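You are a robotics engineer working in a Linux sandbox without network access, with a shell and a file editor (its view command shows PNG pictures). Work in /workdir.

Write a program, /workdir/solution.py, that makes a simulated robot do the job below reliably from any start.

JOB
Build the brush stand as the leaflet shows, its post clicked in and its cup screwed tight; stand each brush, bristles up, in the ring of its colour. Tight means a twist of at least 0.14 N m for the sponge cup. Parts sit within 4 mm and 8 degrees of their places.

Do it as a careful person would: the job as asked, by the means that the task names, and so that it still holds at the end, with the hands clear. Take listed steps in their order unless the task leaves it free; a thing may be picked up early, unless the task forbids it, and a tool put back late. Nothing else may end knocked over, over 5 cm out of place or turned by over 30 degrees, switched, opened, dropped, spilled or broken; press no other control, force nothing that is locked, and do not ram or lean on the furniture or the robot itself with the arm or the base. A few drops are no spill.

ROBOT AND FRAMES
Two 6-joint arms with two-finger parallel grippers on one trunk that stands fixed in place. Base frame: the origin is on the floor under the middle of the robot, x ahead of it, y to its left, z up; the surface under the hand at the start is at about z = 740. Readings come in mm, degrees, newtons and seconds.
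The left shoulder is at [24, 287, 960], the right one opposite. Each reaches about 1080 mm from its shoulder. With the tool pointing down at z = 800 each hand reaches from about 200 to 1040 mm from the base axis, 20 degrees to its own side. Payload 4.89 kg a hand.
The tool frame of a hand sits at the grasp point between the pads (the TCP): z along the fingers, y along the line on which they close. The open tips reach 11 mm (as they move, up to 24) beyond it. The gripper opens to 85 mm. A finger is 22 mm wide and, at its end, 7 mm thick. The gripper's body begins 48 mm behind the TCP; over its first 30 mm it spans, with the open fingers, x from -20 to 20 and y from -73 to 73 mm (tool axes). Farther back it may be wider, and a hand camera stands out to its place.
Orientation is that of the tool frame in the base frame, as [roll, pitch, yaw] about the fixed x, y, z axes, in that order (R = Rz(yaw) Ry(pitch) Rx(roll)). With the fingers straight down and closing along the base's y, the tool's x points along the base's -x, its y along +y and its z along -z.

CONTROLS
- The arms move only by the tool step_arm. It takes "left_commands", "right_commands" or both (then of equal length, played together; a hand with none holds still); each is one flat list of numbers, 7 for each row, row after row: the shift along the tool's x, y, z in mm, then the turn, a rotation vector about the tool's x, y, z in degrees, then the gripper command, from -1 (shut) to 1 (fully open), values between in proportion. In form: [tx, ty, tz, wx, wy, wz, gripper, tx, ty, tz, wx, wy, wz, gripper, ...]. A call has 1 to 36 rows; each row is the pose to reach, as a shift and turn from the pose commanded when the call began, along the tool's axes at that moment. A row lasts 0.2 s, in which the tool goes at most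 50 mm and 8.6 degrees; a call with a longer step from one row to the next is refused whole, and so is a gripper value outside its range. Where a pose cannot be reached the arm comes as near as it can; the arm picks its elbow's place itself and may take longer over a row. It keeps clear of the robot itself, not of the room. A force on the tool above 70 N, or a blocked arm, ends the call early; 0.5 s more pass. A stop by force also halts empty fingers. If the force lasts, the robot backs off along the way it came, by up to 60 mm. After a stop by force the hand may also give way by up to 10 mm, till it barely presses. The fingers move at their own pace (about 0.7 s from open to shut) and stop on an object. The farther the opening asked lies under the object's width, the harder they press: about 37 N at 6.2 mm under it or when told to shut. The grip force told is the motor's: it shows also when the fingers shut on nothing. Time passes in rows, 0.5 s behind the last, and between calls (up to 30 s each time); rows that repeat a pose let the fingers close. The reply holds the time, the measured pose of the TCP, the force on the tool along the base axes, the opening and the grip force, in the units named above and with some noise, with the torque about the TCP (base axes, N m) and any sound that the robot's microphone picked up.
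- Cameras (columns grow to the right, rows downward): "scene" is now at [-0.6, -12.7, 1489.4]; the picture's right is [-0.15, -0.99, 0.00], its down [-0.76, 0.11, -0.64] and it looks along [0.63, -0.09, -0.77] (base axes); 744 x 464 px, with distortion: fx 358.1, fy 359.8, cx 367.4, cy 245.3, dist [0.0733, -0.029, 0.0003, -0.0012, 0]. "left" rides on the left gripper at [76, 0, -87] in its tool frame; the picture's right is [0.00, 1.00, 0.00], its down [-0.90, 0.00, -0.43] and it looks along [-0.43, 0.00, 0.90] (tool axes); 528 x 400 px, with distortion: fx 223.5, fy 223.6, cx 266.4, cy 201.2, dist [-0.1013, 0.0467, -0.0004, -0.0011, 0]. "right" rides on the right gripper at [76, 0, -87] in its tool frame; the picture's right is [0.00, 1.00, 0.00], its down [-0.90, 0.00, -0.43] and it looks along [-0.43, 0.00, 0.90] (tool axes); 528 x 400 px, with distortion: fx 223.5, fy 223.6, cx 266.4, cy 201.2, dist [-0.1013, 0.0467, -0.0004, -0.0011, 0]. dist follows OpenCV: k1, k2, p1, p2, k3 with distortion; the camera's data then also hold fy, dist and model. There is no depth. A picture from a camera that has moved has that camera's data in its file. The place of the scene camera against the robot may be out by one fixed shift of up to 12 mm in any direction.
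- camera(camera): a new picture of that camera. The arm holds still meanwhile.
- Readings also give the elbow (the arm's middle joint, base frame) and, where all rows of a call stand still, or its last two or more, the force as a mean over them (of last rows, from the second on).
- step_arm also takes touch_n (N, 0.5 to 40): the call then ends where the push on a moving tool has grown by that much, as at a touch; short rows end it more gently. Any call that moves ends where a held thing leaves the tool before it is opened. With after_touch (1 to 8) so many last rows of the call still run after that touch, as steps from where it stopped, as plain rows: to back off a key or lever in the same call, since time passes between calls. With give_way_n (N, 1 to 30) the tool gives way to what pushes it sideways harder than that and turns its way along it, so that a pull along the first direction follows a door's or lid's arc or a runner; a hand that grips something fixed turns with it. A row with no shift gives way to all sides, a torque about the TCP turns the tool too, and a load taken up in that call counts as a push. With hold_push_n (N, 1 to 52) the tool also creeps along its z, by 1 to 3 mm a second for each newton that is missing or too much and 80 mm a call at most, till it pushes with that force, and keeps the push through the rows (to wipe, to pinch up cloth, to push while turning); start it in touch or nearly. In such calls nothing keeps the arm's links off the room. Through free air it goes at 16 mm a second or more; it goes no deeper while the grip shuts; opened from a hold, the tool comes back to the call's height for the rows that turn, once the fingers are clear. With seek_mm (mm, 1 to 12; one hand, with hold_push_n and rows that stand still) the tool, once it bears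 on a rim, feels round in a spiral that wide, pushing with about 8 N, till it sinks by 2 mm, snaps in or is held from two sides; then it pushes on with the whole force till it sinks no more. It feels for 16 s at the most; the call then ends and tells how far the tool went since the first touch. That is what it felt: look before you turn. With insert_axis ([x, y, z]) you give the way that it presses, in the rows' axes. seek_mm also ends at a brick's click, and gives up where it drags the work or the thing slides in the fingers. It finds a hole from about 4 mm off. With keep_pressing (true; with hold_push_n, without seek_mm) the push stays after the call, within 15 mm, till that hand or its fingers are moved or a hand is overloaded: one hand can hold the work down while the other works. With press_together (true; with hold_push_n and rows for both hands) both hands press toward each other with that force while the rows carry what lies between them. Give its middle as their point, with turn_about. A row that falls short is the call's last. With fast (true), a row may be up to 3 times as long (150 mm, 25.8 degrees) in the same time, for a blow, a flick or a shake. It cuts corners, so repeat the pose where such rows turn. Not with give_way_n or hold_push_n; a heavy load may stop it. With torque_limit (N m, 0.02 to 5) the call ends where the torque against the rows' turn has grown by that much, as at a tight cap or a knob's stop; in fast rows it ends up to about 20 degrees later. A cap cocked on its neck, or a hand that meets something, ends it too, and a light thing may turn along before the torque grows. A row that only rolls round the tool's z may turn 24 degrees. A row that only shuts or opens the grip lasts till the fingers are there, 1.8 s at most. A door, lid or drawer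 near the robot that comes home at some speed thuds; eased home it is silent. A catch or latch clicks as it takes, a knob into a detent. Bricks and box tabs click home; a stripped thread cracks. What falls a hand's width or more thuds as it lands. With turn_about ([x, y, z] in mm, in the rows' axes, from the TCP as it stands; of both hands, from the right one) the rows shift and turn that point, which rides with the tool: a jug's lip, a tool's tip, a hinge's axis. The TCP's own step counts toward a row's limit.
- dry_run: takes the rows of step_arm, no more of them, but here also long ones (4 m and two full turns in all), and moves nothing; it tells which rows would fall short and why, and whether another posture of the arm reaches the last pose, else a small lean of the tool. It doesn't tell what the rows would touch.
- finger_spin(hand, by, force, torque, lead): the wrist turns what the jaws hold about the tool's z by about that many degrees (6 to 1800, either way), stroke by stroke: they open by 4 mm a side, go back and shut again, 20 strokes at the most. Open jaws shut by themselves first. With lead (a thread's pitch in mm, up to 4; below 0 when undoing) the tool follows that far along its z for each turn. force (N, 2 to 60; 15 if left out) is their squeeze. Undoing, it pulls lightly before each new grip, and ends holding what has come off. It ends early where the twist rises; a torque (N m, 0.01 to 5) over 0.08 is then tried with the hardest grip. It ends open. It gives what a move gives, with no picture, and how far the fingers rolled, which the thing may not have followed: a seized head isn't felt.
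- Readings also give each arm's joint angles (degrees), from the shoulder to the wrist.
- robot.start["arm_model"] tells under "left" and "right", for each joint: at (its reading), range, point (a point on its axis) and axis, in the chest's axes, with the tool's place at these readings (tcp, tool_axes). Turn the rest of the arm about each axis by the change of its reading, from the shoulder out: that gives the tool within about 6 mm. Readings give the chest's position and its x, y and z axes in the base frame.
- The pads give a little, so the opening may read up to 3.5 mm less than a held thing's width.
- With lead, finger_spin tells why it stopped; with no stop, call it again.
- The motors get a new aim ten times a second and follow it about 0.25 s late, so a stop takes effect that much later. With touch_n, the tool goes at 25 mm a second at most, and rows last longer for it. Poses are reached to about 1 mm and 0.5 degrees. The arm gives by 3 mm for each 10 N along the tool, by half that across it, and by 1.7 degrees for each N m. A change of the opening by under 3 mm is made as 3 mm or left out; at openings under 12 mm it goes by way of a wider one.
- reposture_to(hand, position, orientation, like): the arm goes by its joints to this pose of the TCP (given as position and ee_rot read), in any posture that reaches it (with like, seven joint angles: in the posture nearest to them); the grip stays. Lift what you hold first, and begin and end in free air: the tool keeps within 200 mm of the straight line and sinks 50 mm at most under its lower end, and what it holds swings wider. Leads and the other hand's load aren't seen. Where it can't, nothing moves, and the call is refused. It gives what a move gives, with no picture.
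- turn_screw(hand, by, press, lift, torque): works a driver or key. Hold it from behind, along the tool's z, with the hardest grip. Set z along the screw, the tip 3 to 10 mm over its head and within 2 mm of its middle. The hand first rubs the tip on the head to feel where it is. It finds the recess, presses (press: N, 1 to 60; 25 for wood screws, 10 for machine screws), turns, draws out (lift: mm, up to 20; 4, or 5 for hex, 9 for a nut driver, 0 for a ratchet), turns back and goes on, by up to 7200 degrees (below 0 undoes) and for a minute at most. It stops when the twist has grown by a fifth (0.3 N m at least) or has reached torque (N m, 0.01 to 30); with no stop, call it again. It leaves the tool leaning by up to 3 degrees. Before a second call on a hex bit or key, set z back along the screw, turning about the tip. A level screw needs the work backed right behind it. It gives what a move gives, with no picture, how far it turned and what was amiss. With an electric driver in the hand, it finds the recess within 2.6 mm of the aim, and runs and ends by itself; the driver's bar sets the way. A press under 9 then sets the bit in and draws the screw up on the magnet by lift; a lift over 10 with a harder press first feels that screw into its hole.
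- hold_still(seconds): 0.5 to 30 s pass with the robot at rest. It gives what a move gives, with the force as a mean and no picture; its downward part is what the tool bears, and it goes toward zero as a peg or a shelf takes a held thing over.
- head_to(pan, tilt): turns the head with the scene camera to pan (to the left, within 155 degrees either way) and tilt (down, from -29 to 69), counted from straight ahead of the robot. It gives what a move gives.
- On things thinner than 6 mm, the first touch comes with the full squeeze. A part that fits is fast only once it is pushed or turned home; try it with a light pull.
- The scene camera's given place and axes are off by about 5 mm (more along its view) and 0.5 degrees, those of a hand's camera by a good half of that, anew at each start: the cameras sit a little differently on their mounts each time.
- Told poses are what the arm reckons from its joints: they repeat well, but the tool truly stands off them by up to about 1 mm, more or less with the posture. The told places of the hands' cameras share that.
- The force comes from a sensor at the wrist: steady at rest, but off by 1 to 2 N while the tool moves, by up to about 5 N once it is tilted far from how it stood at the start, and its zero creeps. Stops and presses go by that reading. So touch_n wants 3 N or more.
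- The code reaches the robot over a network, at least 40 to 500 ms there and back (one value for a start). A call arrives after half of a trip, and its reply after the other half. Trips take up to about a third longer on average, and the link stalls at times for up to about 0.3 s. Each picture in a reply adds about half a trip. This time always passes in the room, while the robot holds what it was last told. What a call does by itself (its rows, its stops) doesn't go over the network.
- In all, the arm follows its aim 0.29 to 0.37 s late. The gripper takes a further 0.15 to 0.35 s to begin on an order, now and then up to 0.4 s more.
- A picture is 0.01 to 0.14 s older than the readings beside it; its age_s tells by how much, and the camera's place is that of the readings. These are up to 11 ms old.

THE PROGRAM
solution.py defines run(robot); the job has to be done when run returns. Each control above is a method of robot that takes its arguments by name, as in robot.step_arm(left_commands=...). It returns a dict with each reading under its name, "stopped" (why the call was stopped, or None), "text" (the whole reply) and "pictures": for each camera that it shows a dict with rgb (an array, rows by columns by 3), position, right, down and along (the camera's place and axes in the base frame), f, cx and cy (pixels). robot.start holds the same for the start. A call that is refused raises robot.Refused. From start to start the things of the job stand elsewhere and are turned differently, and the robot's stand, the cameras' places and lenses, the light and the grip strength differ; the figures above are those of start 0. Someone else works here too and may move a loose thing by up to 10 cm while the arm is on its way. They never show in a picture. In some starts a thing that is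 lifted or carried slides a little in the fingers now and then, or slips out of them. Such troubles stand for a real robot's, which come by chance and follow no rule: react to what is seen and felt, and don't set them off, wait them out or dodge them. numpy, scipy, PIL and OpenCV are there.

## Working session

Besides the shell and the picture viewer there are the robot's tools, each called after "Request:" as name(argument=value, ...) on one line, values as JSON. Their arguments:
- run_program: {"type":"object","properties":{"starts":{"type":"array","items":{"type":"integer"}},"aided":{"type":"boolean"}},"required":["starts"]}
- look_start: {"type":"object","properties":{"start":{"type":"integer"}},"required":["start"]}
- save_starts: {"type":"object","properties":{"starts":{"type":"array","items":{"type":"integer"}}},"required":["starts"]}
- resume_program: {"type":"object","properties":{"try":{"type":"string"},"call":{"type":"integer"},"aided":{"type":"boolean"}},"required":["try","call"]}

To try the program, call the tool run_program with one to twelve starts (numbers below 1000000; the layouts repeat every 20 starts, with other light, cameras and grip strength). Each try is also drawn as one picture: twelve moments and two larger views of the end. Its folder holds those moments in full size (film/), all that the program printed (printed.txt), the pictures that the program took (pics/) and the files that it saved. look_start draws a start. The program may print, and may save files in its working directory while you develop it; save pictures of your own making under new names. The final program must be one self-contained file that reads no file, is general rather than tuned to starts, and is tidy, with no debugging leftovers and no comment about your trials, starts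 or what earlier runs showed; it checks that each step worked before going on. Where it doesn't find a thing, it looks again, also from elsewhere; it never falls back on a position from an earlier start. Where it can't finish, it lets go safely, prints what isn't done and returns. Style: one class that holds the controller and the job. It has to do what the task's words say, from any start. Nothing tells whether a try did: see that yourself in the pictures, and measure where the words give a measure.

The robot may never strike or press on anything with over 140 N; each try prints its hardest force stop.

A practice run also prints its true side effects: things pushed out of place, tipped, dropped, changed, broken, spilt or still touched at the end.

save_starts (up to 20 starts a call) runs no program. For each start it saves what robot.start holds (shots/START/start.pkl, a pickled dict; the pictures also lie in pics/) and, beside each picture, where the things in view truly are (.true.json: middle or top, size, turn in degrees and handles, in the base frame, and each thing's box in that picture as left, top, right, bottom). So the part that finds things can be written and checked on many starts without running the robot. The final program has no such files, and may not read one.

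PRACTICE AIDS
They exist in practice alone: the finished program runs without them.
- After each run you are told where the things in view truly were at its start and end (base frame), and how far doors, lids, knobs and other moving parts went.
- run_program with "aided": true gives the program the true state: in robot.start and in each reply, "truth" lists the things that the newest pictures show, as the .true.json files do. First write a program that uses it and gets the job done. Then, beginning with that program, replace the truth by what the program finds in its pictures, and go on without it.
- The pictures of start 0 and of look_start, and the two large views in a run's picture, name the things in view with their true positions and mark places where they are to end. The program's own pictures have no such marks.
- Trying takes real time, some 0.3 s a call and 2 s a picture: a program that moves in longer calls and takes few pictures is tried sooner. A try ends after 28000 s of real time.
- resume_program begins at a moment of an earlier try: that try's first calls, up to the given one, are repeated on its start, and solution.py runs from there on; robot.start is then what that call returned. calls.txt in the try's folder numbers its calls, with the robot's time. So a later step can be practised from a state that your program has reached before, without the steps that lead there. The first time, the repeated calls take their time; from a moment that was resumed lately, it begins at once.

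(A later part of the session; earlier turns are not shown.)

```bash
cd /workdir && cat src/b_see.py
```

```text
# ------------------------------------------------------------------ seeing

def project(view, points):
    local = (np.asarray(points, float) - view.frame[:3, 3]) @ view.frame[:3, :3]
    depth = np.maximum(local[..., 2], 5.0)
    x, y = local[..., 0] / depth, local[..., 1] / depth
    k1, k2, p1, p2 = view.dist[:4]
    square = np.minimum(x * x + y * y, 2.5)
    scale = 1 + square * (k1 + k2 * square + 2 * (p1 * y + p2 * x) / np.maximum(square, 1e-9))
    bent = np.stack([x * scale + p2 * square, y * scale + p1 * square], -1)
    return (bent * view.focal + view.centre).astype(np.float32)


def sample(image, pixels):
    """Values at a 2-D array of pixel places; zero outside the picture."""
    return cv2.remap(image, pixels.astype(np.float32), None, cv2.INTER_LINEAR)


def ground(middle, reach, step, height):
    """A level grid of points round a place."""
    x, y = np.meshgrid(np.arange(-reach[0], reach[0], step) + middle[0],
                       np.arange(-reach[1], reach[1], step) + middle[1], indexing="ij")
    return np.stack([x, y, np.full_like(x, height)], -1)


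def without(view, bodies):
    """The view with what lies behind some convex bodies marked as unseen."""
    hidden = np.zeros(view.seen.shape, np.uint8)
    for points in bodies:
        if carry(inverse(view.frame), points)[:, 2].min() > 5:
            hull = cv2.convexHull(np.clip(project(view, points), -3000, 3000))
            cv2.fillConvexPoly(hidden, hull.round().astype(np.int32), 1)
    seen = view.seen * (1 - cv2.dilate(hidden, np.ones((3, 3), np.uint8)))
    return SimpleNamespace(**{**vars(view), "seen": seen, "sums": {}})


def make_view(picture, mount_error=np.zeros(6), hands=()):
    """A picture with its camera; `hands` are (pose, opening) pairs that hide the scene."""
    left, _, right = np.linalg.svd(np.array([picture[k] for k in ("right", "down", "along")]).T)
    view = SimpleNamespace(
        frame=nudged(pose(picture["position"], left @ right), mount_error),
        focal=np.array([picture["f"], picture.get("fy", picture["f"])]),
        centre=np.array([picture["cx"], picture["cy"]]), dist=picture.get("dist", np.zeros(5)),
        rgb=cv2.GaussianBlur(picture["rgb"].astype(np.float32), (0, 0), 0.6),
        seen=np.ones(picture["rgb"].shape[:2], np.float32), maps={})
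    table = sample(view.rgb, project(view, ground((560, 0), (260, 650), 8.0, TABLE))).reshape(-1, 3)
    pale = table[(table.min(1) > 0.74 * table.max(1)) & (table.min(1) > 70)]
    if len(pale) < 30:
        pale = view.rgb[::4, ::4].reshape(-1, 3)
    view.white = np.median(pale[pale.sum(1) >= np.percentile(pale.sum(1), 55)], 0)
    level = np.log((view.rgb + 4) / (view.white + 4))
    warm, yellow = level[..., 0] - level[..., 1], level[..., 1] - level[..., 2]
    view.hue, view.chroma = np.degrees(np.arctan2(yellow, warm)), np.hypot(warm, yellow)
    view.light = level.mean(2)
    return without(view, [carry(tool, [(x, y, z) for y, z in outline for x in (-half, half)])
                          for tool, opening in hands for outline, half in gripper_parts(opening)])


def colour_map(view, colour):
    """How much each pixel has of a colour, from 0 to 1."""
    def above(value, limit, blur):
        return np.clip(0.5 + (value - limit) / blur, 0, 1)

    if colour not in view.maps:
        if colour == "hollow":
            around = cv2.morphologyEx(view.light, cv2.MORPH_CLOSE, np.ones((35, 35), np.uint8))
            share = above(around - view.light, 0.2, 0.2)
        elif colour.startswith("thin "):
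            around = cv2.medianBlur(view.rgb.astype(np.uint8), 31)
            unlike = np.linalg.norm(np.log((view.rgb + 12) / (around + 12.0)), axis=2)
            share = colour_map(view, colour[5:]) * above(unlike, 0.2, 0.3)
        elif colour == "laden wood":
            share = np.max([colour_map(view, one) for one in ("wood", "black", "gold")], 0)
        else:
            hue, spread, dull, vivid, dark, bright = COLOURS[colour]
            share = (above(view.chroma, dull, 0.5 * abs(dull) if dull < 0.25 else 0.12)
                     * above(vivid, view.chroma, 0.12)
                     * above(view.light, dark, 0.3) * above(bright, view.light, 0.3))
            if spread < 180:
                share = share * above(spread, abs(wrap(view.hue - hue)), 10)
        view.maps[colour] = share.astype(np.float32)
    return view.maps[colour]


def covered(view, colour, points):
    """The amount of a colour and the visible area within the outline of some points."""
    if colour not in view.sums:
        both = np.dstack([colour_map(view, colour) * view.seen, view.seen])
        view.sums[colour] = np.cumsum(both, 1) - both / 2
    hull = cv2.convexHull(project(view, points))[:, 0]
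    hull = np.roll(hull, -hull[:, 1].argmin(), 0)
    last = hull[:, 1].argmax()
    down, up = hull[:last + 1], np.vstack([hull[:1], hull[:last - 1:-1]])
    step = (hull[last, 1] - hull[0, 1]) / 24
    rows = hull[0, 1] + step * (np.arange(24) + 0.5)
    ends = np.empty((2, 24, 2), np.float32)
    ends[0, :, 0] = np.interp(rows, down[:, 1], down[:, 0])
    ends[1, :, 0] = np.interp(rows, up[:, 1], up[:, 0])
    ends[..., 0] = np.clip(ends[..., 0], 0, view.seen.shape[1] - 1)
    ends[..., 1] = rows
    sums = sample(view.sums[colour], ends)
    return abs((sums[0] - sums[1]).sum(0)) * step


def likeness(views, name, frame):
    """How well a thing at a pose explains the pictures: near 1 if well, near 0 if not."""
    total = weights = 0.0
    for one in SHAPES[name].pieces:
        points, halo = carry(frame, one.points), carry(frame, one.halo)
        inside, band = np.zeros(2), np.zeros(2)
        for view in views:
            if (points[0] - view.frame[:3, 3]) @ view.frame[:3, 2] > 20:
                within = covered(view, one.colour, points)
                inside += within
                band += covered(view, one.colour, halo) - within
        weight = one.weight * inside[1] / (inside[1] + 15)
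        total += weight * (inside[0] / (inside[1] + 15) - band[0] / (band[1] + 5))
        weights += weight
    return total / max(weights, 0.5)


def find_edges(view, pixels, normals, reach, colour=None):
    """The strongest step along each normal, and whether it is a clear one."""
    offsets = np.arange(-reach - 1, reach + 1.01, 0.25)
    lines = pixels[:, None] + offsets[:, None] * normals[:, None]
    shades = sample(view.rgb, lines)
    steps = np.linalg.norm(shades[:, 8:] - shades[:, :-8], axis=2)
    merit, offsets = steps / (steps.max(1, keepdims=True) + 10), offsets[4:-4]
    if colour:
        share = sample(colour_map(view, colour), lines)
        merit = merit + 1.5 * (share[:, :-8] - share[:, 8:])
    best = (merit - 0.3 * (offsets / reach) ** 2).argmax(1)
    near = steps * (abs(offsets - offsets[best][:, None]) < 1.3)
    peak = np.clip(near - 0.7 * near.max(1, keepdims=True), 0, None) + 1e-9
    found = (peak * offsets).sum(1) / peak.sum(1)
    clear = (near.max(1) > 14) & (sample(view.seen, lines[:, ::2]).min(1) > 0.5)
    return pixels + found[:, None] * normals, clear


def outline(view, body, frame):
    """Points along the outline of a convex body (own frame), and its normals in the picture."""
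    pixels = project(view, carry(frame, body))
    order = cv2.convexHull(pixels, returnPoints=False)[:, 0]
    order = np.append(order, order[0])
    sides = np.diff(pixels[order], axis=0)
    walked = np.append(0, np.cumsum(np.linalg.norm(sides, axis=1) + 1e-6))
    stops = np.linspace(0, walked[-1], int(np.clip(walked[-1] / 4, 8, 70)), endpoint=False)
    side = np.searchsorted(walked, stops, "right") - 1
    points = np.column_stack([np.interp(stops, walked, c) for c in body[order].T])
    return points, sides[side, ::-1] * (1, -1) / np.diff(walked)[side, None]


def outline_edges(view, name, frame, reach):
    """Points of a thing's outline with the edges seen next to them."""
    matches = []
    for one in SHAPES[name].pieces:
        points, normals = outline(view, one.points, frame)
        pixels = project(view, carry(frame, points))
        edges, clear = find_edges(view, pixels, normals, reach, one.colour)
        matches.append((points[clear], normals[clear], edges[clear]))
    return [np.vstack(column) for column in zip(*matches)]


def edge_share(view, name, frame, within=1.7):
    """How much of a thing's visible outline is seen as an edge; this holds in shadow too."""
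    bodies, found, visible = SHAPES[name].outlines, 0.0, 5.0
    for body in bodies:
        points, normals = outline(view, body, frame)
        pixels = project(view, carry(frame, points))
        edges, clear = find_edges(view, pixels, normals, 5)
        seen = sample(view.seen, pixels[None])[0]
        for other in bodies:
            if other is not body:
                hull = cv2.convexHull(project(view, carry(frame, other)))
                seen *= [cv2.pointPolygonTest(hull, at, True) < -0.5 for at in pixels.tolist()]
        off = np.linalg.norm(edges - pixels, axis=1)
        found += np.sum(seen * clear * np.where(off < within, 1, -0.4))
        visible += seen.sum()
    return found / visible


def evidence(views, name, frame):
    """How well colours and edges together bear out a thing at a pose."""
    edges = np.mean([edge_share(view, name, frame, 1.1) for view in views])
    return likeness(views, name, frame) + edges


def refine(views, name, place, spread, reaches=(4, 2.5, 2)):
    """Fits place(values) to the edges seen; `spread` says how far each value may stray.

    Blur makes outlines look wider or narrower, so their growth is fitted along."""
    spread = np.append(spread, 0.5)
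    values = np.zeros(len(spread))
    for reach in reaches:
        matches = [outline_edges(view, name, place(values[:-1]), reach) for view in views]

        def misfit(trial):
            frame = place(trial[:-1])
            off = np.concatenate([((project(view, carry(frame, points)) - edges) * normals).sum(1)
                                  for view, (points, normals, edges) in zip(views, matches)])
            off, scale = off + trial[-1], 0.25 * reach
            robust = np.sign(off) * np.sqrt(np.log1p((off / scale) ** 2)) * scale
            return np.append(robust, trial / spread)

        steps = 0.03 * np.eye(len(values))
        values = least_squares(misfit, values, max_nfev=12, jac=lambda at: np.column_stack(
            [(misfit(at + step) - misfit(at - step)) / 0.06 for step in steps])).x
    return place(values[:-1])


def climb(views, name, place, steps):
    """Searches round place(0) for the pose with the best likeness."""
    start = np.vstack([np.zeros(len(steps)), np.diag(steps)])
    best = minimize(lambda values: -likeness(views, name, place(values)), start[0],
                    method="Nelder-Mead",
                    options={"initial_simplex": start, "xatol": 0.3, "fatol": 0.004, "maxfev": 130})
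    return -best.fun, place(best.x)


def middle_of(name):
    return Z * SHAPES[name].length / 2


def level_moves(name, frame):
    """place(x, y, yaw, z, roll, pitch): a thing moved in the base frame, about its middle."""
    middle = carry(frame, middle_of(name))

    def place(values):
        x, y, yaw, z, roll, pitch = np.append(values, np.zeros(6 - len(values)))
        return nudged(pose(middle), np.array([x, y, z, roll, pitch, yaw])) @ shifted(frame, -middle)
    return place


def grip_moves(name, tool, held):
    """place(along, pitch, across, spin): a held thing moved between the pads."""
    grip = tool @ held @ pose(SHAPES[name].grip * Z)
    hinge = held[1, :3]

    def place(values):
        along, pitch, across, spin = np.append(values, np.zeros(4 - len(values)))
        slid = pose(across * np.cross(hinge, Z) + along * Z, turn(hinge, pitch) @ turn(Z, spin))
        return grip @ slid @ pose(-SHAPES[name].grip * Z)
    return place


def near_side(view, frame, radius, heights):
    """A narrow band of points up the side of a long thing that faces the camera (own frame)."""
    towards = (inverse(frame) @ view.frame)[:3, 3] * (1, 1, 0)
    towards /= np.linalg.norm(towards)
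    line = radius * towards + np.linspace(-2, 2, 9)[:, None] * np.cross(Z, towards)
    return line + np.asarray(heights, float)[:, None, None] * Z


def shades(view, frame, radius, heights):
    """The colours along such a band, as logarithms."""
    points = carry(frame, near_side(view, frame, radius, heights))
    return np.log(sample(view.rgb, project(view, points)).mean(1) + 12)


def rise_of_marks(view, name, frame, before):
    """How far a held ferrule, or the post's stud, has shifted since `before`, a view and pose."""
    heights = np.arange(-26, 26.1, 0.25)
    radius = 4.5 if name == "post" else SHAPES[name].width / 2
    marks = [np.linalg.norm(np.gradient(shades(*seen, radius, 116 + heights), axis=0), axis=1)
             for seen in ((view, frame), before)]
    now, then = (np.sqrt(one) - np.sqrt(one).mean() for one in marks)
    match = np.correlate(now, then, "same")
    return heights[np.where(abs(heights + 4) < 14, match, -np.inf).argmax()]


def swing_of_tip(view, name, place):
    """How far a long thing at place(0) has swung about the pads, from where its end is seen."""
    frame, heights = place(0), np.arange(-20, 20.1, 0.25)
    radius = 3.5 if name == "post" else 0.3 * SHAPES[name].width
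    colours = shades(view, frame, radius, heights)
    colours -= 0.6 * colours.mean(1, keepdims=True)
    steps = np.linalg.norm(colours[12:] - colours[:-12], axis=1)
    last = np.flatnonzero(steps >= min(0.11, steps.max()))[-1]
    end = heights[6:-6][np.where(np.arange(len(steps)) > last - 12, steps, 0).argmax()]
    tip, seen = near_side(view, frame, radius, [0, end])[:, 4]
    rows = project(view, [carry(frame, tip), carry(place(1), tip), carry(frame, seen)])[:, 1]
    return np.clip((rows[2] - rows[0]) / (rows[1] - rows[0]), -12, 12)


def fit_held(view, name, place, before):
    """Two poses of a held thing: one slid only along its axis, and one that has swung too."""
    if SHAPES[name].length > 100:
        along = rise_of_marks(view, name, place([0]), before)
        swung = place([along, swing_of_tip(view, name, lambda by: place([along, by]))])
    else:
        along = max(np.arange(-20, 8.1, 0.5), key=lambda by: evidence([view], name, place([by])))
        swung = refine([view], name, lambda values: place(values + (along, 0, 0, 0)),
                       (3, 4, 1.5, 0.3), (7, 4, 2.5, 2))
    return place([along]), swung


def resting(name, spot, floor, yaw=0.0, tilt=0.0):
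    """The pose of a thing whose middle is over a spot and that touches the floor."""
    axes = turn(Z, yaw) @ turn(Y, tilt)
    lowest = (SHAPES[name].points @ axes[2]).min() if tilt else POST_SLOT * (name == "post")
    return pose(np.append(spot[:2] - (axes @ middle_of(name))[:2], floor - lowest), axes)


def levelled(frame):
    """The same pose of a round or lying thing, with its y axis level."""
    return pointing(frame[:3, 3], frame[:3, 2])


def yaws_of(name, tilt):
    return range(0, (360 if tilt else SHAPES[name].alike) - 5, 12)


def fit_resting(views, name, spot, floor, tilt=0.0):
    """The likeness and pose of a thing that rests near a spot, standing or lying."""
    yaws = yaws_of(name, tilt)
    turns = len(yaws) > 1
    for _ in range(1 + turns):
        frame = max((resting(name, spot, floor, yaw, tilt) for yaw in yaws),
                    key=lambda trial: likeness(views, name, trial))
        score, frame = climb(views, name, level_moves(name, frame), (5, 5, 6)[:2 + turns])
        spot = carry(frame, middle_of(name))
    return score, frame


def fit_closely(views, name, spot, floor):
    """The evidence and pose of a loose thing near a spot, out of all the ways it may rest."""
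    shape, fits = SHAPES[name], []
    for tilt, yaw in product(shape.tilts, range(0, 360, 45)):
        frame = resting(name, spot, floor, yaw, tilt)
        fits.append(climb(views, name, level_moves(name, frame), (4, 4, 15)))
    frames = [refine(views, name, level_moves(name, frame), (5, 5, 8))
              for _, frame in sorted(fits, key=lambda fit: -fit[0])[:4]]
    frame = fit_resting(views, name, spot, floor)[1]
    frames.append(refine(views, name, level_moves(name, frame), (5, 5, 3)))
    score, frame = max(((evidence(views, name, frame) - 0.08 * lies(frame), frame)
                        for frame in frames), key=lambda fit: fit[0])
    if lies(frame):
        frame = levelled(refine(views, name, level_moves(name, frame), (5, 5, 8, 1, 5, 5)))
    return score, frame


def share_at(views, colour, grid):
    """The share of a colour at some points, over all the views that show them."""
    pixels = [project(view, grid) for view in views]
    seen = sum(sample(view.seen, at) for view, at in zip(views, pixels))
    share = sum(sample(colour_map(view, colour) * view.seen, at) for view, at in zip(views, pixels))
    return (share / (seen + 0.3)).astype(np.float32)


def patches(views, name, tilt, height, middle, reach):
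    """Spots where the pictures, seen from above, agree on a thing's colour and outline."""
    main = SHAPES[name].pieces[0]
    width = np.ptp(main.points, axis=0)[:2].min()
    step, merit = max(2.0, width / 35), 0.0
    grid = ground(middle, reach, step, height)
    share = share_at(views, main.colour, grid)
    for yaw in yaws_of(name, tilt):
        corners = carry(resting(name, np.zeros(2), 0, yaw, tilt), main.points)[:, 1::-1] / step
        half = int(abs(corners).max()) + 7
        inside = np.zeros((2 * half + 1,) * 2, np.float32)
        cv2.fillConvexPoly(inside, cv2.convexHull((corners + half).round().astype(np.int32)), 1)
        band = cv2.dilate(inside, cv2.getStructuringElement(cv2.MORPH_ELLIPSE, (11, 11))) - inside
        merit = np.maximum(merit, cv2.filter2D(share, -1, inside / inside.sum() - band / band.sum(),
                                               borderType=cv2.BORDER_CONSTANT))
    window = np.ones((2 * int(max(width, 30) / step / 2) + 1,) * 2, np.uint8)
    peaks = np.argwhere((merit == cv2.dilate(merit, window)) & (merit > max(0.12, merit.max() / 3)))
    return [grid[i, j] for i, j in sorted(peaks, key=lambda at: -merit[at[0], at[1]])[:4]]


def rods(views, name, middle, reach):
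    """Poses, at any slant, in which the pictures agree on thin strips of a brush's colours."""
    step, pieces = 4.0, SHAPES[name].pieces
    grid = np.stack([ground(middle, reach, step, TABLE + z) for z in np.arange(0, 200, step)], 2)
    size = np.array(grid.shape[:3])
    shares = [share_at(views, "thin " + one.colour, grid.reshape(size[0], -1, 3)).reshape(size)
              for one in pieces]
    seeds = []
    for share in shares[:2]:
        share = gaussian_filter(share, 0.8)
        peaks = np.argwhere(share == maximum_filter(share, 3))
        seeds += list(peaks[np.argsort(-share[tuple(peaks.T)])[:60]])
    rise = np.linspace(-0.999, 0.999, 900)
    angle = 2.4 * np.arange(len(rise))
    axes = np.column_stack([np.sqrt(1 - rise ** 2) * np.cos(angle),
                            np.sqrt(1 - rise ** 2) * np.sin(angle), rise])
    tips = np.array(seeds)[:, None, None] - np.arange(8, 130, 12)[:, None, None] * axes / step
    merit = 0.0
    for one, share, count in zip(pieces, shares, (8, 4, 3)):
        for height in np.linspace(one.points[0, 2], one.points[-1, 2], count + 2)[1:-1]:
            at = np.clip(np.rint(tips + height * axes / step).astype(int), 0, size - 1)
            merit = merit + share[at[..., 0], at[..., 1], at[..., 2]]
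    tips = grid[0, 0, 0] + step * tips
    ends = tips + SHAPES[name].length * axes
    merit[np.minimum(tips[..., 2], ends[..., 2]) < TABLE - 6] = 0
    frames = []
    for _ in range(6):
        best = np.unravel_index(merit.argmax(), merit.shape)
        frames.append(pointing(tips[best], axes[best[2]]))
        merit[np.linalg.norm(tips - tips[best], axis=3) + np.linalg.norm(ends - ends[best], axis=3) < 40] = 0
    return frames


def fit_rod(views, name, frame):
    """The evidence and pose of a brush that is near a pose, at any slant."""
    def moves(near):
        return lambda values: nudged(near, np.append(values, 0), middle_of(name))

    frame = climb(views, name, moves(frame), (3, 3, 6, 3, 3))[1]
    frame = refine(views, name, moves(frame), (4, 4, 4, 4, 4))
    return evidence(views, name, frame), levelled(frame)


def mount_error(picture):
    """How a hand camera sits on its mount, from the open gripper's outline in its picture.

    Also gives the share of that outline which was found in place."""
    view = make_view(picture)
    grey = view.rgb.mean(2)
    along = np.linspace(0, 1, 8)[:, None, None]
    points = (GRIPPER_EDGES[:, 0] * (1 - along) + GRIPPER_EDGES[:, 1] * along).reshape(-1, 3)
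    runs = np.tile(GRIPPER_EDGES[:, 1] - GRIPPER_EDGES[:, 0], (len(along), 1))
    points, runs = np.vstack([points, points * (1, -1, 1)]), np.vstack([runs, runs * (-1, 1, -1)])

    def pixels(error, shift=0.0):
        view.frame = nudged(CAMERA_MOUNT, error)
        return project(view, points + shift)

    error = np.zeros(6)
    normals = (pixels(error, 0.05 * runs) - pixels(error))[:, ::-1] * (1, -1)
    normals /= np.linalg.norm(normals, axis=1, keepdims=True)
    shifts = np.mgrid[-7:7.1:0.7, -7:7.1:0.7, -12:12.1:1].reshape(3, -1).T
    trials = pixels(error, -(shifts @ CAMERA_MOUNT[:3, :3].T)[:, None])
    contrast = sample(grey, trials + 2 * normals) - sample(grey, trials - 2 * normals)
    error[:3] = shifts[np.clip(contrast, -20, 60).sum(1).argmax()]
    view.maps["dark"] = np.clip(1 - grey / view.white.mean(), 0, 1)
    for reach in (3, 2, 2):
        edges, clear = find_edges(view, pixels(error), normals, reach, "dark")

        def misfit(trial):
            off = ((pixels(trial) - edges) * normals).sum(1) * clear
            return np.append(off / 0.3, trial / (4, 4, 8, 0.35, 0.35, 0.35))

        error = least_squares(misfit, error, loss="cauchy", jac=lambda at: np.column_stack(
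            [(misfit(at + step) - misfit(at - step)) / 0.04 for step in 0.02 * np.eye(6)])).x
    return error, np.mean(clear & (abs(misfit(error)[:-6]) < 1.5))
```

```bash
cd /workdir && sed -n 1,420p src/c_class.py
```

```text
# ------------------------------------------------------------------- robot

class BrushStand:
    """The controller and the job. A step that fails raises RuntimeError."""

    def __init__(self, robot):
        self.robot = robot
        self.state = dict(robot.start)
        self.aims = {hand: self.tool(hand) for hand in HANDS}
        self.openings = dict.fromkeys(HANDS, OPEN)
        self.mounts = {camera: np.zeros(6) for camera in HANDS + ("scene",)}
        self.poses = {"table": pose(TABLE * Z)}
        self.held = dict.fromkeys(HANDS)
        self.done = []
        self.clues = {}
        self.screwed = 0.0
        self.post_popped = False

    # Moving

    def call(self, control, **arguments):
        try:
            reply = getattr(self.robot, control)(**arguments)
        except self.robot.Refused as refusal:
            raise RuntimeError(f"{control} was refused: {refusal}") from refusal
        self.state.update(reply)
        if "pop" in str(reply.get("heard")) and "post" in self.done:
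            self.post_popped = True
        return reply

    def tool(self, hand):
        axes = Rotation.from_euler("xyz", self.state[hand + "_ee_rot"], degrees=True).as_matrix()
        return pose(self.state[hand + "_position"], axes)

    def wrist(self, hand):
        """About how far the wrist is turned; this tells its two limits apart."""
        return SIDE[hand] * self.state[hand + "_joint angles"][-1] / 2

    def commands(self, hand, poses):
        rows, last = [], np.zeros(3)
        for frame in poses:
            step = inverse(self.aims[hand]) @ frame
            swing = Rotation.from_matrix(step[:3, :3]).as_rotvec(degrees=True)
            if np.linalg.norm(swing - last) > 180:
                swing *= 1 - 360 / np.linalg.norm(swing)
            rows += [*step[:3, 3], *swing, 2 * self.openings[hand] / OPEN - 1]
            last = swing
        return {hand + "_commands": [float(value) for value in rows]}

    def play(self, hand, poses, **options):
        """Runs one call of rows and keeps track of the commanded pose."""
        reply = self.call("step_arm", **self.commands(hand, poses), **options)
        tool = self.tool(hand)
        on_aim = gap(tool, poses[-1]) < 0.9 and angle_between(tool, poses[-1]) < 0.6
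        self.aims[hand] = poses[-1] if on_aim else tool
        if self.held[hand] and not self.still_holds(hand):
            raise RuntimeError(f"the {self.held[hand].name} left the fingers")
        return reply

    def move(self, hand, target, step=45.0, **options):
        """Moves in a straight line; tells whether the hand came through without a stop."""
        poses = straight_path(hand, self.aims[hand], target, step, 7.4, self.wrist(hand)) + [target]
        while poses:
            far = [angle_between(self.aims[hand], frame) > 90 for frame in poses[:36]]
            count = (far + [True]).index(True)
            stopped = self.play(hand, poses[:count], **options)["stopped"]
            if stopped or gap(self.tool(hand), poses[count - 1]) > 10:
                return False
            poses = poses[count:]
        return True

    def go(self, hand, target, step=45.0):
        """Moves through free air."""
        if gap(self.aims[hand], target) > 1 or angle_between(self.aims[hand], target) > 0.5:
            if not self.move(hand, target, step):
                raise RuntimeError(f"the {hand} hand was held up")

    def shift(self, hand, by, step=5.0, **options):
        return self.move(hand, shifted(self.aims[hand], by), step, **options)

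    def load(self, hand):
        """The upward force on a hand at rest."""
        return self.call("hold_still", seconds=0.5)[hand + "_contact_force"][2]

    def unload(self, hand):
        """Moves up or down until the hand neither presses nor pulls."""
        for _ in range(4):
            force = self.load(hand)
            if abs(force + 0.5) < 2:
                return
            self.shift(hand, 0.35 * (force + 0.5) * Z)

    def corners(self, hand, stops):
        """A way up, across over some poses and down, as high as the things below require."""
        held, lowest = self.held[hand], max(stop[2, 3] for stop in stops)
        opening = min(OPEN, max(self.openings[hand], self.state[hand + "_opening"]))
        for height in np.arange(lowest, max(lowest + 1, 1150), 20):
            corners = [raised(stop, height) for stop in stops]
            tools = path_through(hand, corners, 20, 10, self.wrist(hand))
            balls = [arm_balls(hand, tool, opening) for tool in tools]
            if held:
                skin = carry(held.frame, SHAPES[held.name].skin)
                balls += [np.pad(carry(tool, skin), ((0, 0), (0, 1))) for tool in tools]
            if room_for(np.vstack(balls), self.poses).min() > 17:
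                break
        return corners + stops[-1:]

    def route(self, hand, target, *beyond):
        """The corners of a way to a pose that the arm can follow, and go on from; else None.

        Where the hand can't swing round as it leans, it is set upright for the way across."""
        start = self.aims[hand]
        for stops in ([start, target], [start, upright(start), upright(target), target]):
            corners = self.corners(hand, stops)
            poses = path_through(hand, [start, *corners, *beyond], 150, 25, self.wrist(hand))
            rows = self.commands(hand, poses[::-(1 + len(poses) // 37)][::-1])
            if "fall short" not in self.call("dry_run", **rows)["text"]:
                return corners
        return None

    def travel(self, hand, target):
        for corner in self.route(hand, target) or self.corners(hand, [self.aims[hand], target]):
            self.go(hand, corner)

    def grip(self, hand, opening):
        self.openings[hand] = min(opening, OPEN)
        self.play(hand, [self.aims[hand]] * 2)

    def still_holds(self, hand):
        if self.held[hand].name == "egg":
            return self.state[hand + "_grasp_force"] > 2
        return self.state[hand + "_opening"] > 3

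    def feel(self, hand, reach):
        """Feels round for a hole with the held thing, then takes the push off again."""
        aim = self.aims[hand]
        self.play(hand, [aim] * 3, hold_push_n=8, seek_mm=reach,
                  insert_axis=[float(value) for value in -aim[2, :3]])
        self.unload(hand)

    def park(self, hand):
        """Takes a hand to its own side, from where it looks at the stand."""
        spot = self.poses["foot"][:3, 3] + PARKING[hand]
        target = pose(spot, tool_axes(-SIDE[hand] * 85, 25))
        if gap(self.tool(hand), target) > 30:
            self.travel(hand, target)

    # Looking

    def view(self, camera, picture):
        hands = [(self.tool(hand), self.state[hand + "_opening"]) for hand in HANDS]
        return make_view(picture, self.mounts[camera], hands)

    def look(self, camera):
        return self.view(camera, self.call("camera", camera=camera)["pictures"][camera])

    def look_from(self, hand, targets):
        """Views from those of some poses that the hand can reach."""
        views = []
        for target in targets:
            if crowding(hand, [target], OPEN, self.poses) < 0.02 and self.route(hand, target):
                self.travel(hand, target)
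                views.append(self.look(hand))
        return views

    def free_of(self, views, names):
        """The views with what these things and the held ones hide marked as unseen."""
        things = [(name, self.poses[name]) for name in names]
        things += [(held.name, self.tool(hand) @ held.frame)
                   for hand, held in self.held.items() if held]
        bodies = [carry(frame, one.points) for name, frame in things for one in SHAPES[name].pieces]
        return [without(view, bodies) for view in views]

    def calibrate(self, hand):
        """Finds how the hand's camera sits, with the pale table behind the open fingers."""
        picture, best = self.robot.start["pictures"][hand], 0.0
        for shift in ((-80, 80 * SIDE[hand], 30), (-60, 80 * SIDE[hand], 0), None):
            error, share = mount_error(picture)
            if share > best:
                self.mounts[hand], best = error, share
            if best > 0.7 or not shift:
                return
            self.shift(hand, shift, 45)
            picture = self.call("camera", camera=hand)["pictures"][hand]

    def floor(self, spot):
        """The height of what a thing would rest on at a spot."""
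        height = TABLE
        for name in ("board", "block", "foot") + ("disc",) * ("disc" in self.done):
            if name in self.poses:
                frame = self.poses[name]
                if distance_to(name, frame, [(spot[0], spot[1], frame[2, 3] + 3)])[0] < 6:
                    height = frame[2, 3] + SHAPES[name].pieces[0].points[:, 2].max()
        return height

    def shown(self, name, frame):
        """What can be seen of a thing at a pose: of a brush in a ring, only its top."""
        on_foot = distance_to("foot", self.poses["foot"], frame[None, :3, 3])[0] < 10
        return name + " top" if name in BRUSHES and on_foot and tilt_of(frame) < 45 else name

    def sightings(self, views, name, middle, reach):
        """Where a thing may be: (score, name, pose) for each patch of its colour."""
        shape, found = SHAPES[name], []
        loose = name in ORDER
        if name in BRUSHES:
            found = [fit_rod(views, self.shown(name, frame), frame)
                     for frame in rods(views, name, middle, reach)]
        else:
            for tilt in (0,) + shape.tilts:
                height = TABLE + ((16 if tilt else 26) if loose else shape.length / 2)
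                found += [fit_resting(views, name, spot, self.floor(spot) if loose else TABLE, tilt)
                          for spot in patches(views, name, tilt, height, middle, reach)]
        return [(score, name, frame) for score, frame in sorted(found, key=lambda one: -one[0])
                if score > 0.3 and self.unclaimed(name, frame)]

    def unclaimed(self, name, frame):
        """Whether no other loose thing is known to be where this one would be."""
        centre = [carry(frame, middle_of(name))]
        return all(distance_to(other, self.poses[other], centre) > 3
                   for other in ORDER if other in self.poses and name in ORDER)

    def clutter(self, name):
        """The things in known places that could be taken for this one."""
        return [other for other in self.done + self.in_block()
                if other != name and (name in PARTS or other != "disc")]

    def search(self, views, names, middle, reach):
        """Finds things in pictures, each at a place of its own; gives those not found."""
        missing = list(names)
        found = [one for name in names for one in self.sightings(views, name, middle, reach)]
        for _, name, frame in sorted(found, key=lambda one: -one[0]):
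            if name in missing and self.unclaimed(name, frame):
                missing.remove(name)
                self.poses[name] = frame
        return missing

    def sweep(self, hand, spot):
        """Views from above, all round a spot."""
        self.openings[hand] = OPEN
        corners = ((-130, -110), (0, -110), (0, 110), (-130, 110))
        return self.look_from(hand, [pose((spot[0] + x, spot[1] + y, 990), tool_axes(0))
                                     for x, y in corners])

    def study(self, hand, name):
        """Looks at a loose thing from close by; False if it isn't near where it was seen."""
        centre = carry(self.poses[name], middle_of(name))
        self.openings[hand] = OPEN
        views, near = [], 260 if name in BRUSHES else 215
        for distance, lean in ((near, 28), (near, 15), (near + 85, 15)):
            if len(views) < 2:
                views += self.look_from(hand, [facing(centre, distance, yaw, lean)
                                               for yaw in (-60, 0, 60)])
        del self.poses[name]
        return bool(views) and self.pin_down(name, self.free_of(views, self.clutter(name)), centre)

    def pin_down(self, name, views, centre):
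        """Finds a loose thing exactly in close views of a spot; tells whether it is there."""
        found = self.sightings(views, name, centre, (max(70, SHAPES[name].length),) * 2)
        score, _, frame = found[0] if found else (0, name, pose(centre - middle_of(name)))
        centre = carry(frame, middle_of(name))
        if name in PARTS:
            score, frame = fit_closely(views, name, centre, self.floor(centre))
        else:
            flat = resting(name, centre, self.floor(centre), yaw_of(frame), *SHAPES[name].tilts)
            frame = flat if gap(flat, frame) < 5 and angle_between(flat, frame) < 4 else frame
        if score < 0.6 or not self.unclaimed(name, frame):
            return False
        if name == "post" and not lies(frame):
            frame = pose(frame[:3, 3], self.poses["board"][:3, :3])
            frame = refine(views, name, level_moves(name, frame), (5, 5))
        self.poses[name] = frame
        return True

    def find(self, hand, name):
        """Looks for a loose thing round where it was last known to be, and then farther out."""
        self.poses.pop(name, None)
        middle = self.clues.get(name, self.poses["block" if name in BRUSHES else "board"])[:2, 3]
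        for shift in ((0, 0), (-150, -200), (-150, 200), (150, -200), (150, 200)):
            views = self.free_of(self.sweep(hand, middle + shift), self.clutter(name))
            found = self.sightings(views, name, middle + shift, (300, 280)) if views else []
            for _, _, self.poses[name] in found[:3]:
                if self.study(hand, name):
                    return True
        return False

    def measure(self, name, views, riders=()):
        """Fits a resting thing anew and moves along the things that stand in it.

        False if the last of the views doesn't show it there."""
        frame = self.poses[name]
        turns = name in ("foot", "disc") or lies(frame)
        score, near = climb(views[-1:], name, level_moves(name, frame), (3, 3, 3)[:2 + turns])
        if score < SHAPES[name].seen:
            if edge_share(views[-1], name, frame) < 0.35:
                return False
        elif gap(near, frame) > 5:
            frame, views = near, views[-1:]
        frame = refine(views, name, level_moves(name, frame), (5, 5, 5)[:2 + turns])
        self.settle(name, frame, riders)
        return True

    def in_block(self):
        """The brushes that stand in the block's holes."""
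        return [name for name in BRUSHES if name in self.poses and tilt_of(self.poses[name]) < 8
                and distance_to("block", self.poses["block"], carry(self.poses[name], [10 * Z])) < -8]

    def confirm(self, name, views):
        """Measures a thing that the hand is coming to. How far away a standing brush is,
        its block tells better than its outline."""
        if name not in self.in_block():
            return self.measure(name, views)
        view, frame = views[-1], self.poses[name]
        across = view.frame[:3, 0] * (1, 1, 0)
        score, near = climb([view], name, lambda by: shifted(frame, by * across), (2,))
        if score > SHAPES[name].seen and gap(near, frame) < 4:
            self.poses[name] = near
            return True
        return max(edge_share(view, name, shifted(frame, by * across)) for by in (-1, 0, 1)) > 0.33

    def locate(self, name, views, riders=()):
        """Finds a large thing exactly, near where it was, and moves along what stands in it."""
        before = self.poses[name]
        middle = carry(before, middle_of(name))
        spots = patches(views, name, 0, middle[2], middle, (220, 220)) if views else []
        score, frame = max((fit_resting(views, name, spot, before[2, 3]) for spot in spots),
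                           key=lambda fit: fit[0], default=(0, None))
        if score < SHAPES[name].seen:
            raise RuntimeError(f"the {name} was not found")
        self.settle(name, refine(views, name, level_moves(name, frame), (5, 5, 5)), riders)

    def settle(self, name, frame, riders):
        for rider in riders:
            self.poses[rider] = frame @ inverse(self.poses[name]) @ self.poses[rider]
        self.poses[name] = frame

    def overview(self):
        """Finds the foot, the board and the block roughly, with the head's camera."""
        view = self.view("scene", self.robot.start["pictures"]["scene"])
        for pan in (0, 20, -20, None):
            if not self.search([view], ["foot"], (580, 0), (300, 600)):
                if not self.search([view], ["board", "block"], self.poses["foot"][:2, 3], (230, 450)):
                    return
            if pan is None:
                raise RuntimeError("the foot, the board or the block is not in view")
            for hand in HANDS:
                self.go(hand, pose((450, SIDE[hand] * 560, 1080), tool_axes(0)))
            self.call("head_to", pan=pan, tilt=50)
            view = self.look("scene")

    def stand(self):
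        """The part by which the stand is measured, and its other parts so far."""
        name = "disc" if "disc" in self.done else "foot"
        return name, [other for other in ["foot"] + self.done if other != name]

    def find_stand(self, hand):
        name, riders = self.stand()
        top = carry(self.poses[name], 22 * Z)
        views = self.look_from(hand, [facing(top, 290, SIDE[hand] * yaw, 10) for yaw in (-40, 20)])
        self.locate(name, self.free_of(views, []), riders)

    def follow_stand(self, view):
        """Measures where the stand is now; False if it isn't about where it was."""
        name, riders = self.stand()
        return self.measure(name, self.free_of([view], set(riders) - {"foot"}), riders)

    def find_brushes(self, hand, names):
        """Finds the block, and in which hole each of these brushes stands."""
        top = carry(self.poses["block"], 60 * Z)
        views = self.look_from(hand, [facing(top, 300, yaw, 25) for yaw in (-20, 35, 80)])
        self.locate("block", views)
        holes = [pose(hole) for hole in carry(self.poses["block"], BLOCK_HOLES)]
        scores = [likeness(views, name, hole) for name in names for hole in holes]
        _, chosen = linear_sum_assignment(-np.reshape(scores, (len(names), len(holes))))
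        self.poses.update({name: holes[hole] for name, hole in zip(names, chosen)})

    def find_parts(self, hand):
        """Finds the board, and the loose parts on it and round it."""
        middle = self.poses["board"][:3, 3]
        views = self.sweep(hand, middle)
        self.locate("board", views)
        names = [name for name in PARTS if name not in self.done]
        for name in names:
            self.poses.pop(name, None)
        if "disc" in names:
            names.remove("disc")
            self.search(views, ["disc"], middle, (300, 280))
        self.search(self.free_of(views, {"disc", *self.done} & set(self.poses)), names, middle,
                    (300, 280))

    def survey(self):
        for hand in HANDS:
            self.calibrate(hand)
        self.overview()
        self.poses["leaflet"] = pose(self.poses["foot"][:3, 3] + 160 * X, turn(Y, 35))
        self.park("left")
        self.find_brushes("right", list(BRUSHES))
        self.park("right")
        self.find_stand("left")
        self.poses["leaflet"] = self.poses["foot"] @ pose(168 * X, turn(Y, 35))
        self.find_parts("left")

    def check_stand(self, hand, view):
        """Measures the stand under a held thing. The disc hides it from that hand's camera,
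        and the other hand's tells only if it has moved a good way."""
        hidden, before = self.held[hand].name == "disc", dict(self.poses)
        if not self.follow_stand(self.look(OTHER[hand]) if hidden else view):
            raise RuntimeError("the stand is not where it was")
        if hidden and gap(before["foot"], self.poses["foot"]) < 6:
            self.poses = before

    def check_grip(self, hand, view, in_doubt):
        """Measures how the held thing sits between the fingers; a small slide counts if in doubt."""
        held, tool = self.held[hand], self.tool(hand)
        slid, swung = fit_held(view, held.name, grip_moves(held.name, tool, held.frame),
                               (held.last_view, held.origin))
        if in_doubt or gap(slid, swung) > 7:
            held.frame = inverse(tool) @ swung
        elif gap(slid, tool @ held.frame) > 2.5:
            held.frame = inverse(tool) @ slid
```

```bash
cd /workdir && sed -n 420,800p src/c_class.py
```

```text
            held.frame = inverse(tool) @ slid

    def unseen(self, hand, names, view):
        """Those things that are not seen in their places, in a view or else from round about."""
        views, centre = [view], carry(self.poses["foot"], 90 * Z)
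        shown = {name: self.shown(name, self.seat(name)) for name in names}
        for yaw in (80, 20, 130, -40, None):
            names = [name for name in names
                     if likeness(views, shown[name], self.seat(name)) < SHAPES[shown[name]].seen]
            if not names or yaw is None:
                return names
            views = self.look_from(hand, [facing(centre, 290, -SIDE[hand] * yaw, 40)])

    # Handling

    def seat(self, name):
        """Where a thing belongs."""
        if name in BRUSHES:
            return raised(self.poses["disc"] @ pose(ring_place(name)), TABLE + BRUSH_HEIGHTS[0])
        return raised(self.poses["foot"], TABLE + PARTS[name][0])

    def goal(self, name):
        """Where a thing is let go."""
        return shifted(self.seat(name), SLIDE.get(name, 0.0) * Z)

    def choose_grasp(self, hand, name, frame, targets):
        """The best pair of ways to take a thing and to set it down at one of some targets."""
        shape, frames, pairs = SHAPES[name], [frame], []
        if lies(frame) and not lies(targets[0]) and "sleeve" in name:
            frames.append(frame @ pose(shape.length * Z, turn(X, 180)))
        holds = holds_for(name, frame, targets[0])
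        for frame, (rank, hold) in product(frames, enumerate(holds)):
            takes = ways_to_hold(hand, name, frame, hold, self.poses, name in BRUSHES or not lies(frame))
            for order, target in enumerate(targets if takes else []):
                puts = ways_to_hold(hand, name, target, hold, self.poses, not lies(target))
                pairs += [(take.cost + put.cost + 0.2 * rank / len(holds) + 0.04 * order, take, put)
                          for take in takes for put in puts if (put.yaw - take.yaw) % shape.alike == 0]
        for _, *ways in sorted(pairs, key=lambda pair: pair[0]):
            if all(self.in_reach(hand, way) for way in ways):
                return ways
        return None

    def in_reach(self, hand, way):
        if way.in_reach is None:
            ready = backed_off(way.tool, READY)
            way.in_reach = bool(self.route(hand, ready, way.tool, shifted(way.tool, 150 * Z),
                                           shifted(ready, 120 * Z)))
        return way.in_reach

    def take(self, hand, name, targets):
        """Grips a thing, looking at it on the way in; gives the target that the grip suits."""
        ways = targets and self.choose_grasp(hand, name, self.poses[name], targets)
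        if not ways:
            return None
        take, put = ways
        self.clues[name] = self.poses[name] = take.tool @ inverse(take.grasp)
        self.openings[hand] = take.opening
        self.travel(hand, backed_off(take.tool, READY))
        views = []
        for back in (30, 0, None):
            views.append(self.look(hand))
            if not self.confirm(name, views) or gap(self.poses[name] @ take.grasp, take.tool) > 7:
                raise RuntimeError(f"the {name} is not where it was")
            tool = self.poses[name] @ take.grasp
            if back is not None and not self.move(hand, backed_off(tool, back), 8, touch_n=5):
                raise RuntimeError(f"something is in the way to the {name}")
        origin = self.poses.pop(name)
        self.held[hand] = SimpleNamespace(
            name=name, frame=between_pads(name, inverse(self.tool(hand)) @ origin, take.grip),
            origin=origin, last_view=views[-1], spin=pose(axes=turn(Z, put.yaw - take.yaw)),
            opening=put.opening)
        self.grip(hand, EGG_GRIP if name == "egg" else 0)
        if name != "egg" and abs(self.state[hand + "_opening"] - SHAPES[name].width) > 4.5:
            self.release(hand, origin)
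            raise RuntimeError(f"the {name} is not gripped as meant")
        return put.tool @ inverse(put.grasp)

    def lift(self, hand, by, along=Z):
        """Raises the held thing; if it is caught, lets go of it where it is."""
        start, held = self.aims[hand], self.held[hand]
        if not self.shift(hand, by * along, touch_n=6):
            self.go(hand, start, 5)
            self.release(hand, start @ held.frame)
            raise RuntimeError(f"the {held.name} does not come up")

    def holding_at(self, hand, target, up=0.0):
        """The tool's pose that brings the held thing to a target, or that much over it."""
        held = self.held[hand]
        return shifted(target, up * Z) @ held.spin @ inverse(held.frame)

    def height(self, hand):
        """How high the held thing's underside is over the table."""
        return (self.tool(hand) @ self.held[hand].frame)[2, 3] - TABLE

    def lower(self, hand, height, force=4, step=5.0):
        """Lowers the held thing to a height, or until it touches."""
        return self.shift(hand, (height - self.height(hand)) * Z, step, touch_n=force)

    def hover(self, hand, target, up):
        """Brings the held thing's underside exactly over a target; False if it meets something."""
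        self.go(hand, self.holding_at(hand, target, up + 16), 15)
        if not any(self.move(hand, self.holding_at(hand, target, up + 4), 1.0, touch_n=3)
                   for _ in range(2)):
            return False
        for _ in range(2):
            off = (target - self.tool(hand) @ self.held[hand].frame)[:2, 3]
            if np.linalg.norm(off) > 0.45:
                self.shift(hand, np.append(0.8 * off, -2))
        return True

    def enter_ring(self, hand):
        """Eases a brush's tip through the disc, which bears only a light touch."""
        return any(self.lower(hand, BRUSH_HEIGHTS[1] - 9, 3, 1.0) for _ in range(2))

    def sink(self, hand, name):
        """Lowers the held thing into its place, feeling for the way if it stops early."""
        seat, _, limit = PARTS.get(name, BRUSH_HEIGHTS)
        goal = seat + SLIDE.get(name, -4.0)
        self.lower(hand, goal)
        for _ in range(2):
            if self.height(hand) > limit:
                self.lower(hand, goal, 6, 2.0)
        if self.height(hand) > limit and (name in PARTS or self.height(hand) < 28):
            self.feel(hand, 4 if name in PARTS else 2.5)
            self.lower(hand, goal)
        return self.height(hand) <= limit

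    def insert(self, hand, name):
        """Brings the held thing over its place and down into it."""
        seat, entry, _ = PARTS.get(name, BRUSH_HEIGHTS)
        for attempt, aside in enumerate((0, 0, 2.2, -2.2)):
            self.travel(hand, self.holding_at(hand, self.seat(name), entry - seat + 25))
            view = self.look(hand)
            self.check_grip(hand, view, attempt > 0)
            self.check_stand(hand, view)
            target = shifted(self.seat(name), aside * np.cross(self.aims[hand][:3, 1], Z))
            if (self.hover(hand, target, entry - seat + 4)
                    and (name in PARTS or self.enter_ring(hand)) and self.sink(hand, name)):
                return
            self.unload(hand)
            self.lift(hand, entry + 25 - self.height(hand))
            if self.post_popped:
                break
        raise RuntimeError(f"the {name} does not go in")

    def click(self, hand):
        """Presses the post home and tries it with a light pull."""
        for force in (20, 28):
            self.shift(hand, -22 * Z, 1.0, touch_n=force)
            self.unload(hand)
            self.shift(hand, 3 * Z)
            if self.load(hand) < -3:
                self.unload(hand)
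                return
        raise RuntimeError("the post does not click in")

    def spin(self, hand, by, **options):
        """Turns the held thing along its thread; tells whether it has come to a firm stop."""
        reply = self.call("finger_spin", hand=hand, by=by, lead=np.copysign(PITCH, by), **options)
        self.aims[hand] = self.tool(hand)
        self.screwed += np.copysign(reply["fingers rolled"], by)
        return "rose to the torque" in (reply["stopped"] or "")

    def screw(self, hand):
        """Spins the cup down until it is tight. If that is too early, it sits askew."""
        stops = any(self.spin(hand, 720, torque=TIGHT) for _ in range(4))
        if stops and self.screwed > 720:
            return
        if stops:
            self.spin(hand, -self.screwed - 180)
        self.screwed = 0.0
        self.grip(hand, 0)
        raise RuntimeError("the cup does not get tight")

    def release(self, hand, place):
        """Lets go of the held thing at a place and backs away from it."""
        held, self.held[hand] = self.held[hand], None
        self.poses[held.name] = place
        self.grip(hand, held.opening)
        self.go(hand, backed_off(self.aims[hand], READY), 20)

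    def put_down(self, hand, place):
        """Sets the held thing down at a place away from the stand."""
        self.travel(hand, self.holding_at(hand, place, 45))
        self.lower(hand, place[2, 3] - TABLE - 3, 3, 2.0)
        if self.height(hand) > place[2, 3] - TABLE + 8 and not lies(place):
            self.feel(hand, 4)
            self.lower(hand, place[2, 3] - TABLE - 3, 3, 2.0)
        self.release(hand, place)

    def put_back(self, hand):
        self.lift(hand, 16)
        self.held[hand].spin = pose()
        self.put_down(hand, self.held[hand].origin)

    def free_places(self, hand, name, tilt):
        """Poses on the emptiest parts of the board from which a thing is easily fitted."""
        spots = carry(self.poses["board"], [(x, y, 16) for x in (0, -60, 60) for y in (0, -45, 45)])
        if tilt and SHAPES[name].length > 100:
            spots = spots[:1]
        others = [other for other in ("foot", *ORDER) if other in self.poses and other != name]
        room = np.min([distance_to(other, self.poses[other], spots) for other in others], 0)
        places = [resting(name, spots[index], spots[index, 2], yaw, tilt)
                  for index in np.argsort(-np.minimum(room, 90), kind="stable")[:2]
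                  for yaw in ((60, -60, 0, 120, -120, 180) if tilt else (0,))]
        return [place for place in places if self.choose_grasp(hand, name, place, [self.goal(name)])]

    def fetch(self, hand, name):
        """Takes a thing so that it can be fitted, setting it down more handily first if need be."""
        for _ in range(3):
            if name not in self.in_block():
                if not (name in self.poses and self.study(hand, name) or self.find(hand, name)):
                    raise RuntimeError(f"the {name} was not found")
            frame, place = self.poses[name], None
            if name == "cup" and lies(frame):
                place = self.take(hand, name, self.free_places(hand, name, 0))
            else:
                self.take(hand, name, [self.goal(name)])
            if not self.held[hand] and (lies(frame) or name in BRUSHES):
                tilt = min(SHAPES[name].tilts, key=lambda one: abs(one - tilt_of(frame)))
                place = self.take(hand, name, self.free_places(hand, name, tilt))
            if not self.held[hand]:
                break
            self.lift(hand, 70 if name in BRUSHES else 16, frame[:3, 2] if tilt_of(frame) < 45 else Z)
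            if place is None:
                return
            self.put_down(hand, place)
        raise RuntimeError(f"there is no free way to take the {name}")

    # The job

    def is_seated(self, name, frame):
        """Whether a thing that is let go at a pose, if that is known, ends in its place."""
        seat, below = self.seat(name), PARTS[name][1] if name in PARTS else BRUSH_HEIGHTS[2]
        return (frame is not None and gap(raised(frame, seat[2, 3]), seat) < 6
                and frame[2, 3] < TABLE + below)

    def install(self, hand, name):
        """Gets one thing into its place on the stand, from wherever it is now."""
        fasten = {"post": self.click, "cup": self.screw}.get(name)
        if self.held[hand]:
            self.insert(hand, name)
        elif not self.is_seated(name, self.poses.get(name)):
            self.fetch(hand, name)
            self.insert(hand, name)
        elif fasten and self.take(hand, name, [self.seat(name)]) is None:
            raise RuntimeError(f"there is no free way to the {name}")
        if self.held[hand]:
            if fasten:
                fasten(hand)
            self.release(hand, self.seat(name))
        self.done.append(name)
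        view = self.look(hand)
        self.follow_stand(view)
        if self.unseen(hand, [name], view):
            self.miss(name)
            raise RuntimeError(f"the {name} is not seen in its place")

    def miss(self, name):
        self.done.remove(name)
        self.clues[name] = self.poses.pop(name)

    def get_clear(self, hand):
        """Takes a hand away from where a step has failed, and notes what it has lost."""
        held = self.held[hand]
        if held and self.still_holds(hand):
            self.unload(hand)
            self.lift(hand, 16)
        elif held:
            self.held[hand], self.clues[held.name] = None, self.tool(hand) @ held.frame
            if self.is_seated(held.name, self.clues[held.name]):
                self.poses[held.name] = self.seat(held.name)
            elif gap(self.clues[held.name], held.origin) < 25:
                self.poses[held.name] = held.origin
            self.shift(hand, 60 * Z, 30)
        else:
            self.move(hand, backed_off(self.aims[hand], READY), 20)
        self.park(hand)
        if not self.held[hand]:
            self.grip(hand, OPEN)

    def press_home(self, hand):
        """Clicks the post in again, by the cup on its top."""
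        if self.take(hand, "cup", [self.seat("cup")]) is None:
            raise RuntimeError("there is no free way to the cup")
        try:
            self.click(hand)
            self.post_popped = False
        finally:
            self.release(hand, self.seat("cup"))

    def recover(self, hand, name, in_doubt):
        """Gets the hand clear after a step has failed, and looks at everything anew."""
        self.get_clear(hand)
        self.find_stand(OTHER[hand])
        if self.post_popped and "cup" in self.done:
            self.press_home(OTHER[hand])
        self.park(OTHER[hand])
        if self.held[hand] or self.is_seated(name, self.poses.get(name)) and not in_doubt:
            return
        if name in PARTS:
            self.find_parts(hand)
        else:
            self.find_brushes(hand, self.in_block())
        if name in self.poses and not in_doubt:
            return
        if not self.unseen(hand, [name], self.look(hand)):
            self.poses[name] = self.seat(name)
        elif name in BRUSHES and not self.find(hand, name):
            self.find_brushes(hand, self.in_block() + [name])

    def persist(self, hand, name):
        """Tries a step until it works; a grip that has failed twice is given up for a new one."""
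        for attempt in range(5):
            try:
                if attempt in (2, 4) and self.held[hand] and self.still_holds(hand):
                    self.put_back(hand)
                if attempt or self.post_popped:
                    self.recover(hand, name, attempt == 3)
                self.park(OTHER[hand])
                self.install(hand, name)
                return True
            except RuntimeError as trouble:
                print(f"Trouble: {trouble}.")
        self.let_go(hand)
        return False

    def build(self):
        """Follows the leaflet, and then makes sure that nothing loose has gone from the stand.

        One brush that neither hand gets at may wait until the others are out of its way."""
        for _ in range(3):
            waiting = False
            for name in ORDER:
                hands = HANDS if name in PARTS else HANDS[::-1]
                if name not in self.done and not any(self.persist(hand, name) for hand in hands):
                    if waiting or name in PARTS:
                        raise RuntimeError(f"the {name} could not be put in its place")
                    waiting = True
            for hand in HANDS:
                self.park(hand)
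            loose = [name for name in self.done if name == "egg" or name in BRUSHES]
            for name in self.unseen("right", loose, self.look("right")):
                self.miss(name)
            self.park("right")
            if len(self.done) == len(ORDER):
                return

    def let_go(self, hand):
        """Frees a hand and takes it out of the way."""
        try:
            if self.held[hand] and self.still_holds(hand):
                self.put_back(hand)
            self.get_clear(hand)
        except RuntimeError:
            if self.held[hand] and self.still_holds(hand):
                self.lower(hand, 0, 3, 2.0)
                self.release(hand, self.tool(hand) @ self.held[hand].frame)

    def run(self):
        try:
            self.survey()
            self.build()
        except (RuntimeError, ValueError) as trouble:
            print(f"Stopped: {trouble}.")
            for hand in HANDS if self.clues else ():
                with suppress(RuntimeError):
                    self.let_go(hand)
        missing = [name for name in ORDER if name not in self.done]
        if missing:
            print(f"Not in place: {', '.join(missing)}.")
        if self.post_popped:
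            print("The post is no longer clicked in.")
        if not missing and not self.post_popped:
            print("The stand is built and every brush stands in its ring.")


def run(robot):
    BrushStand(robot).run()
```

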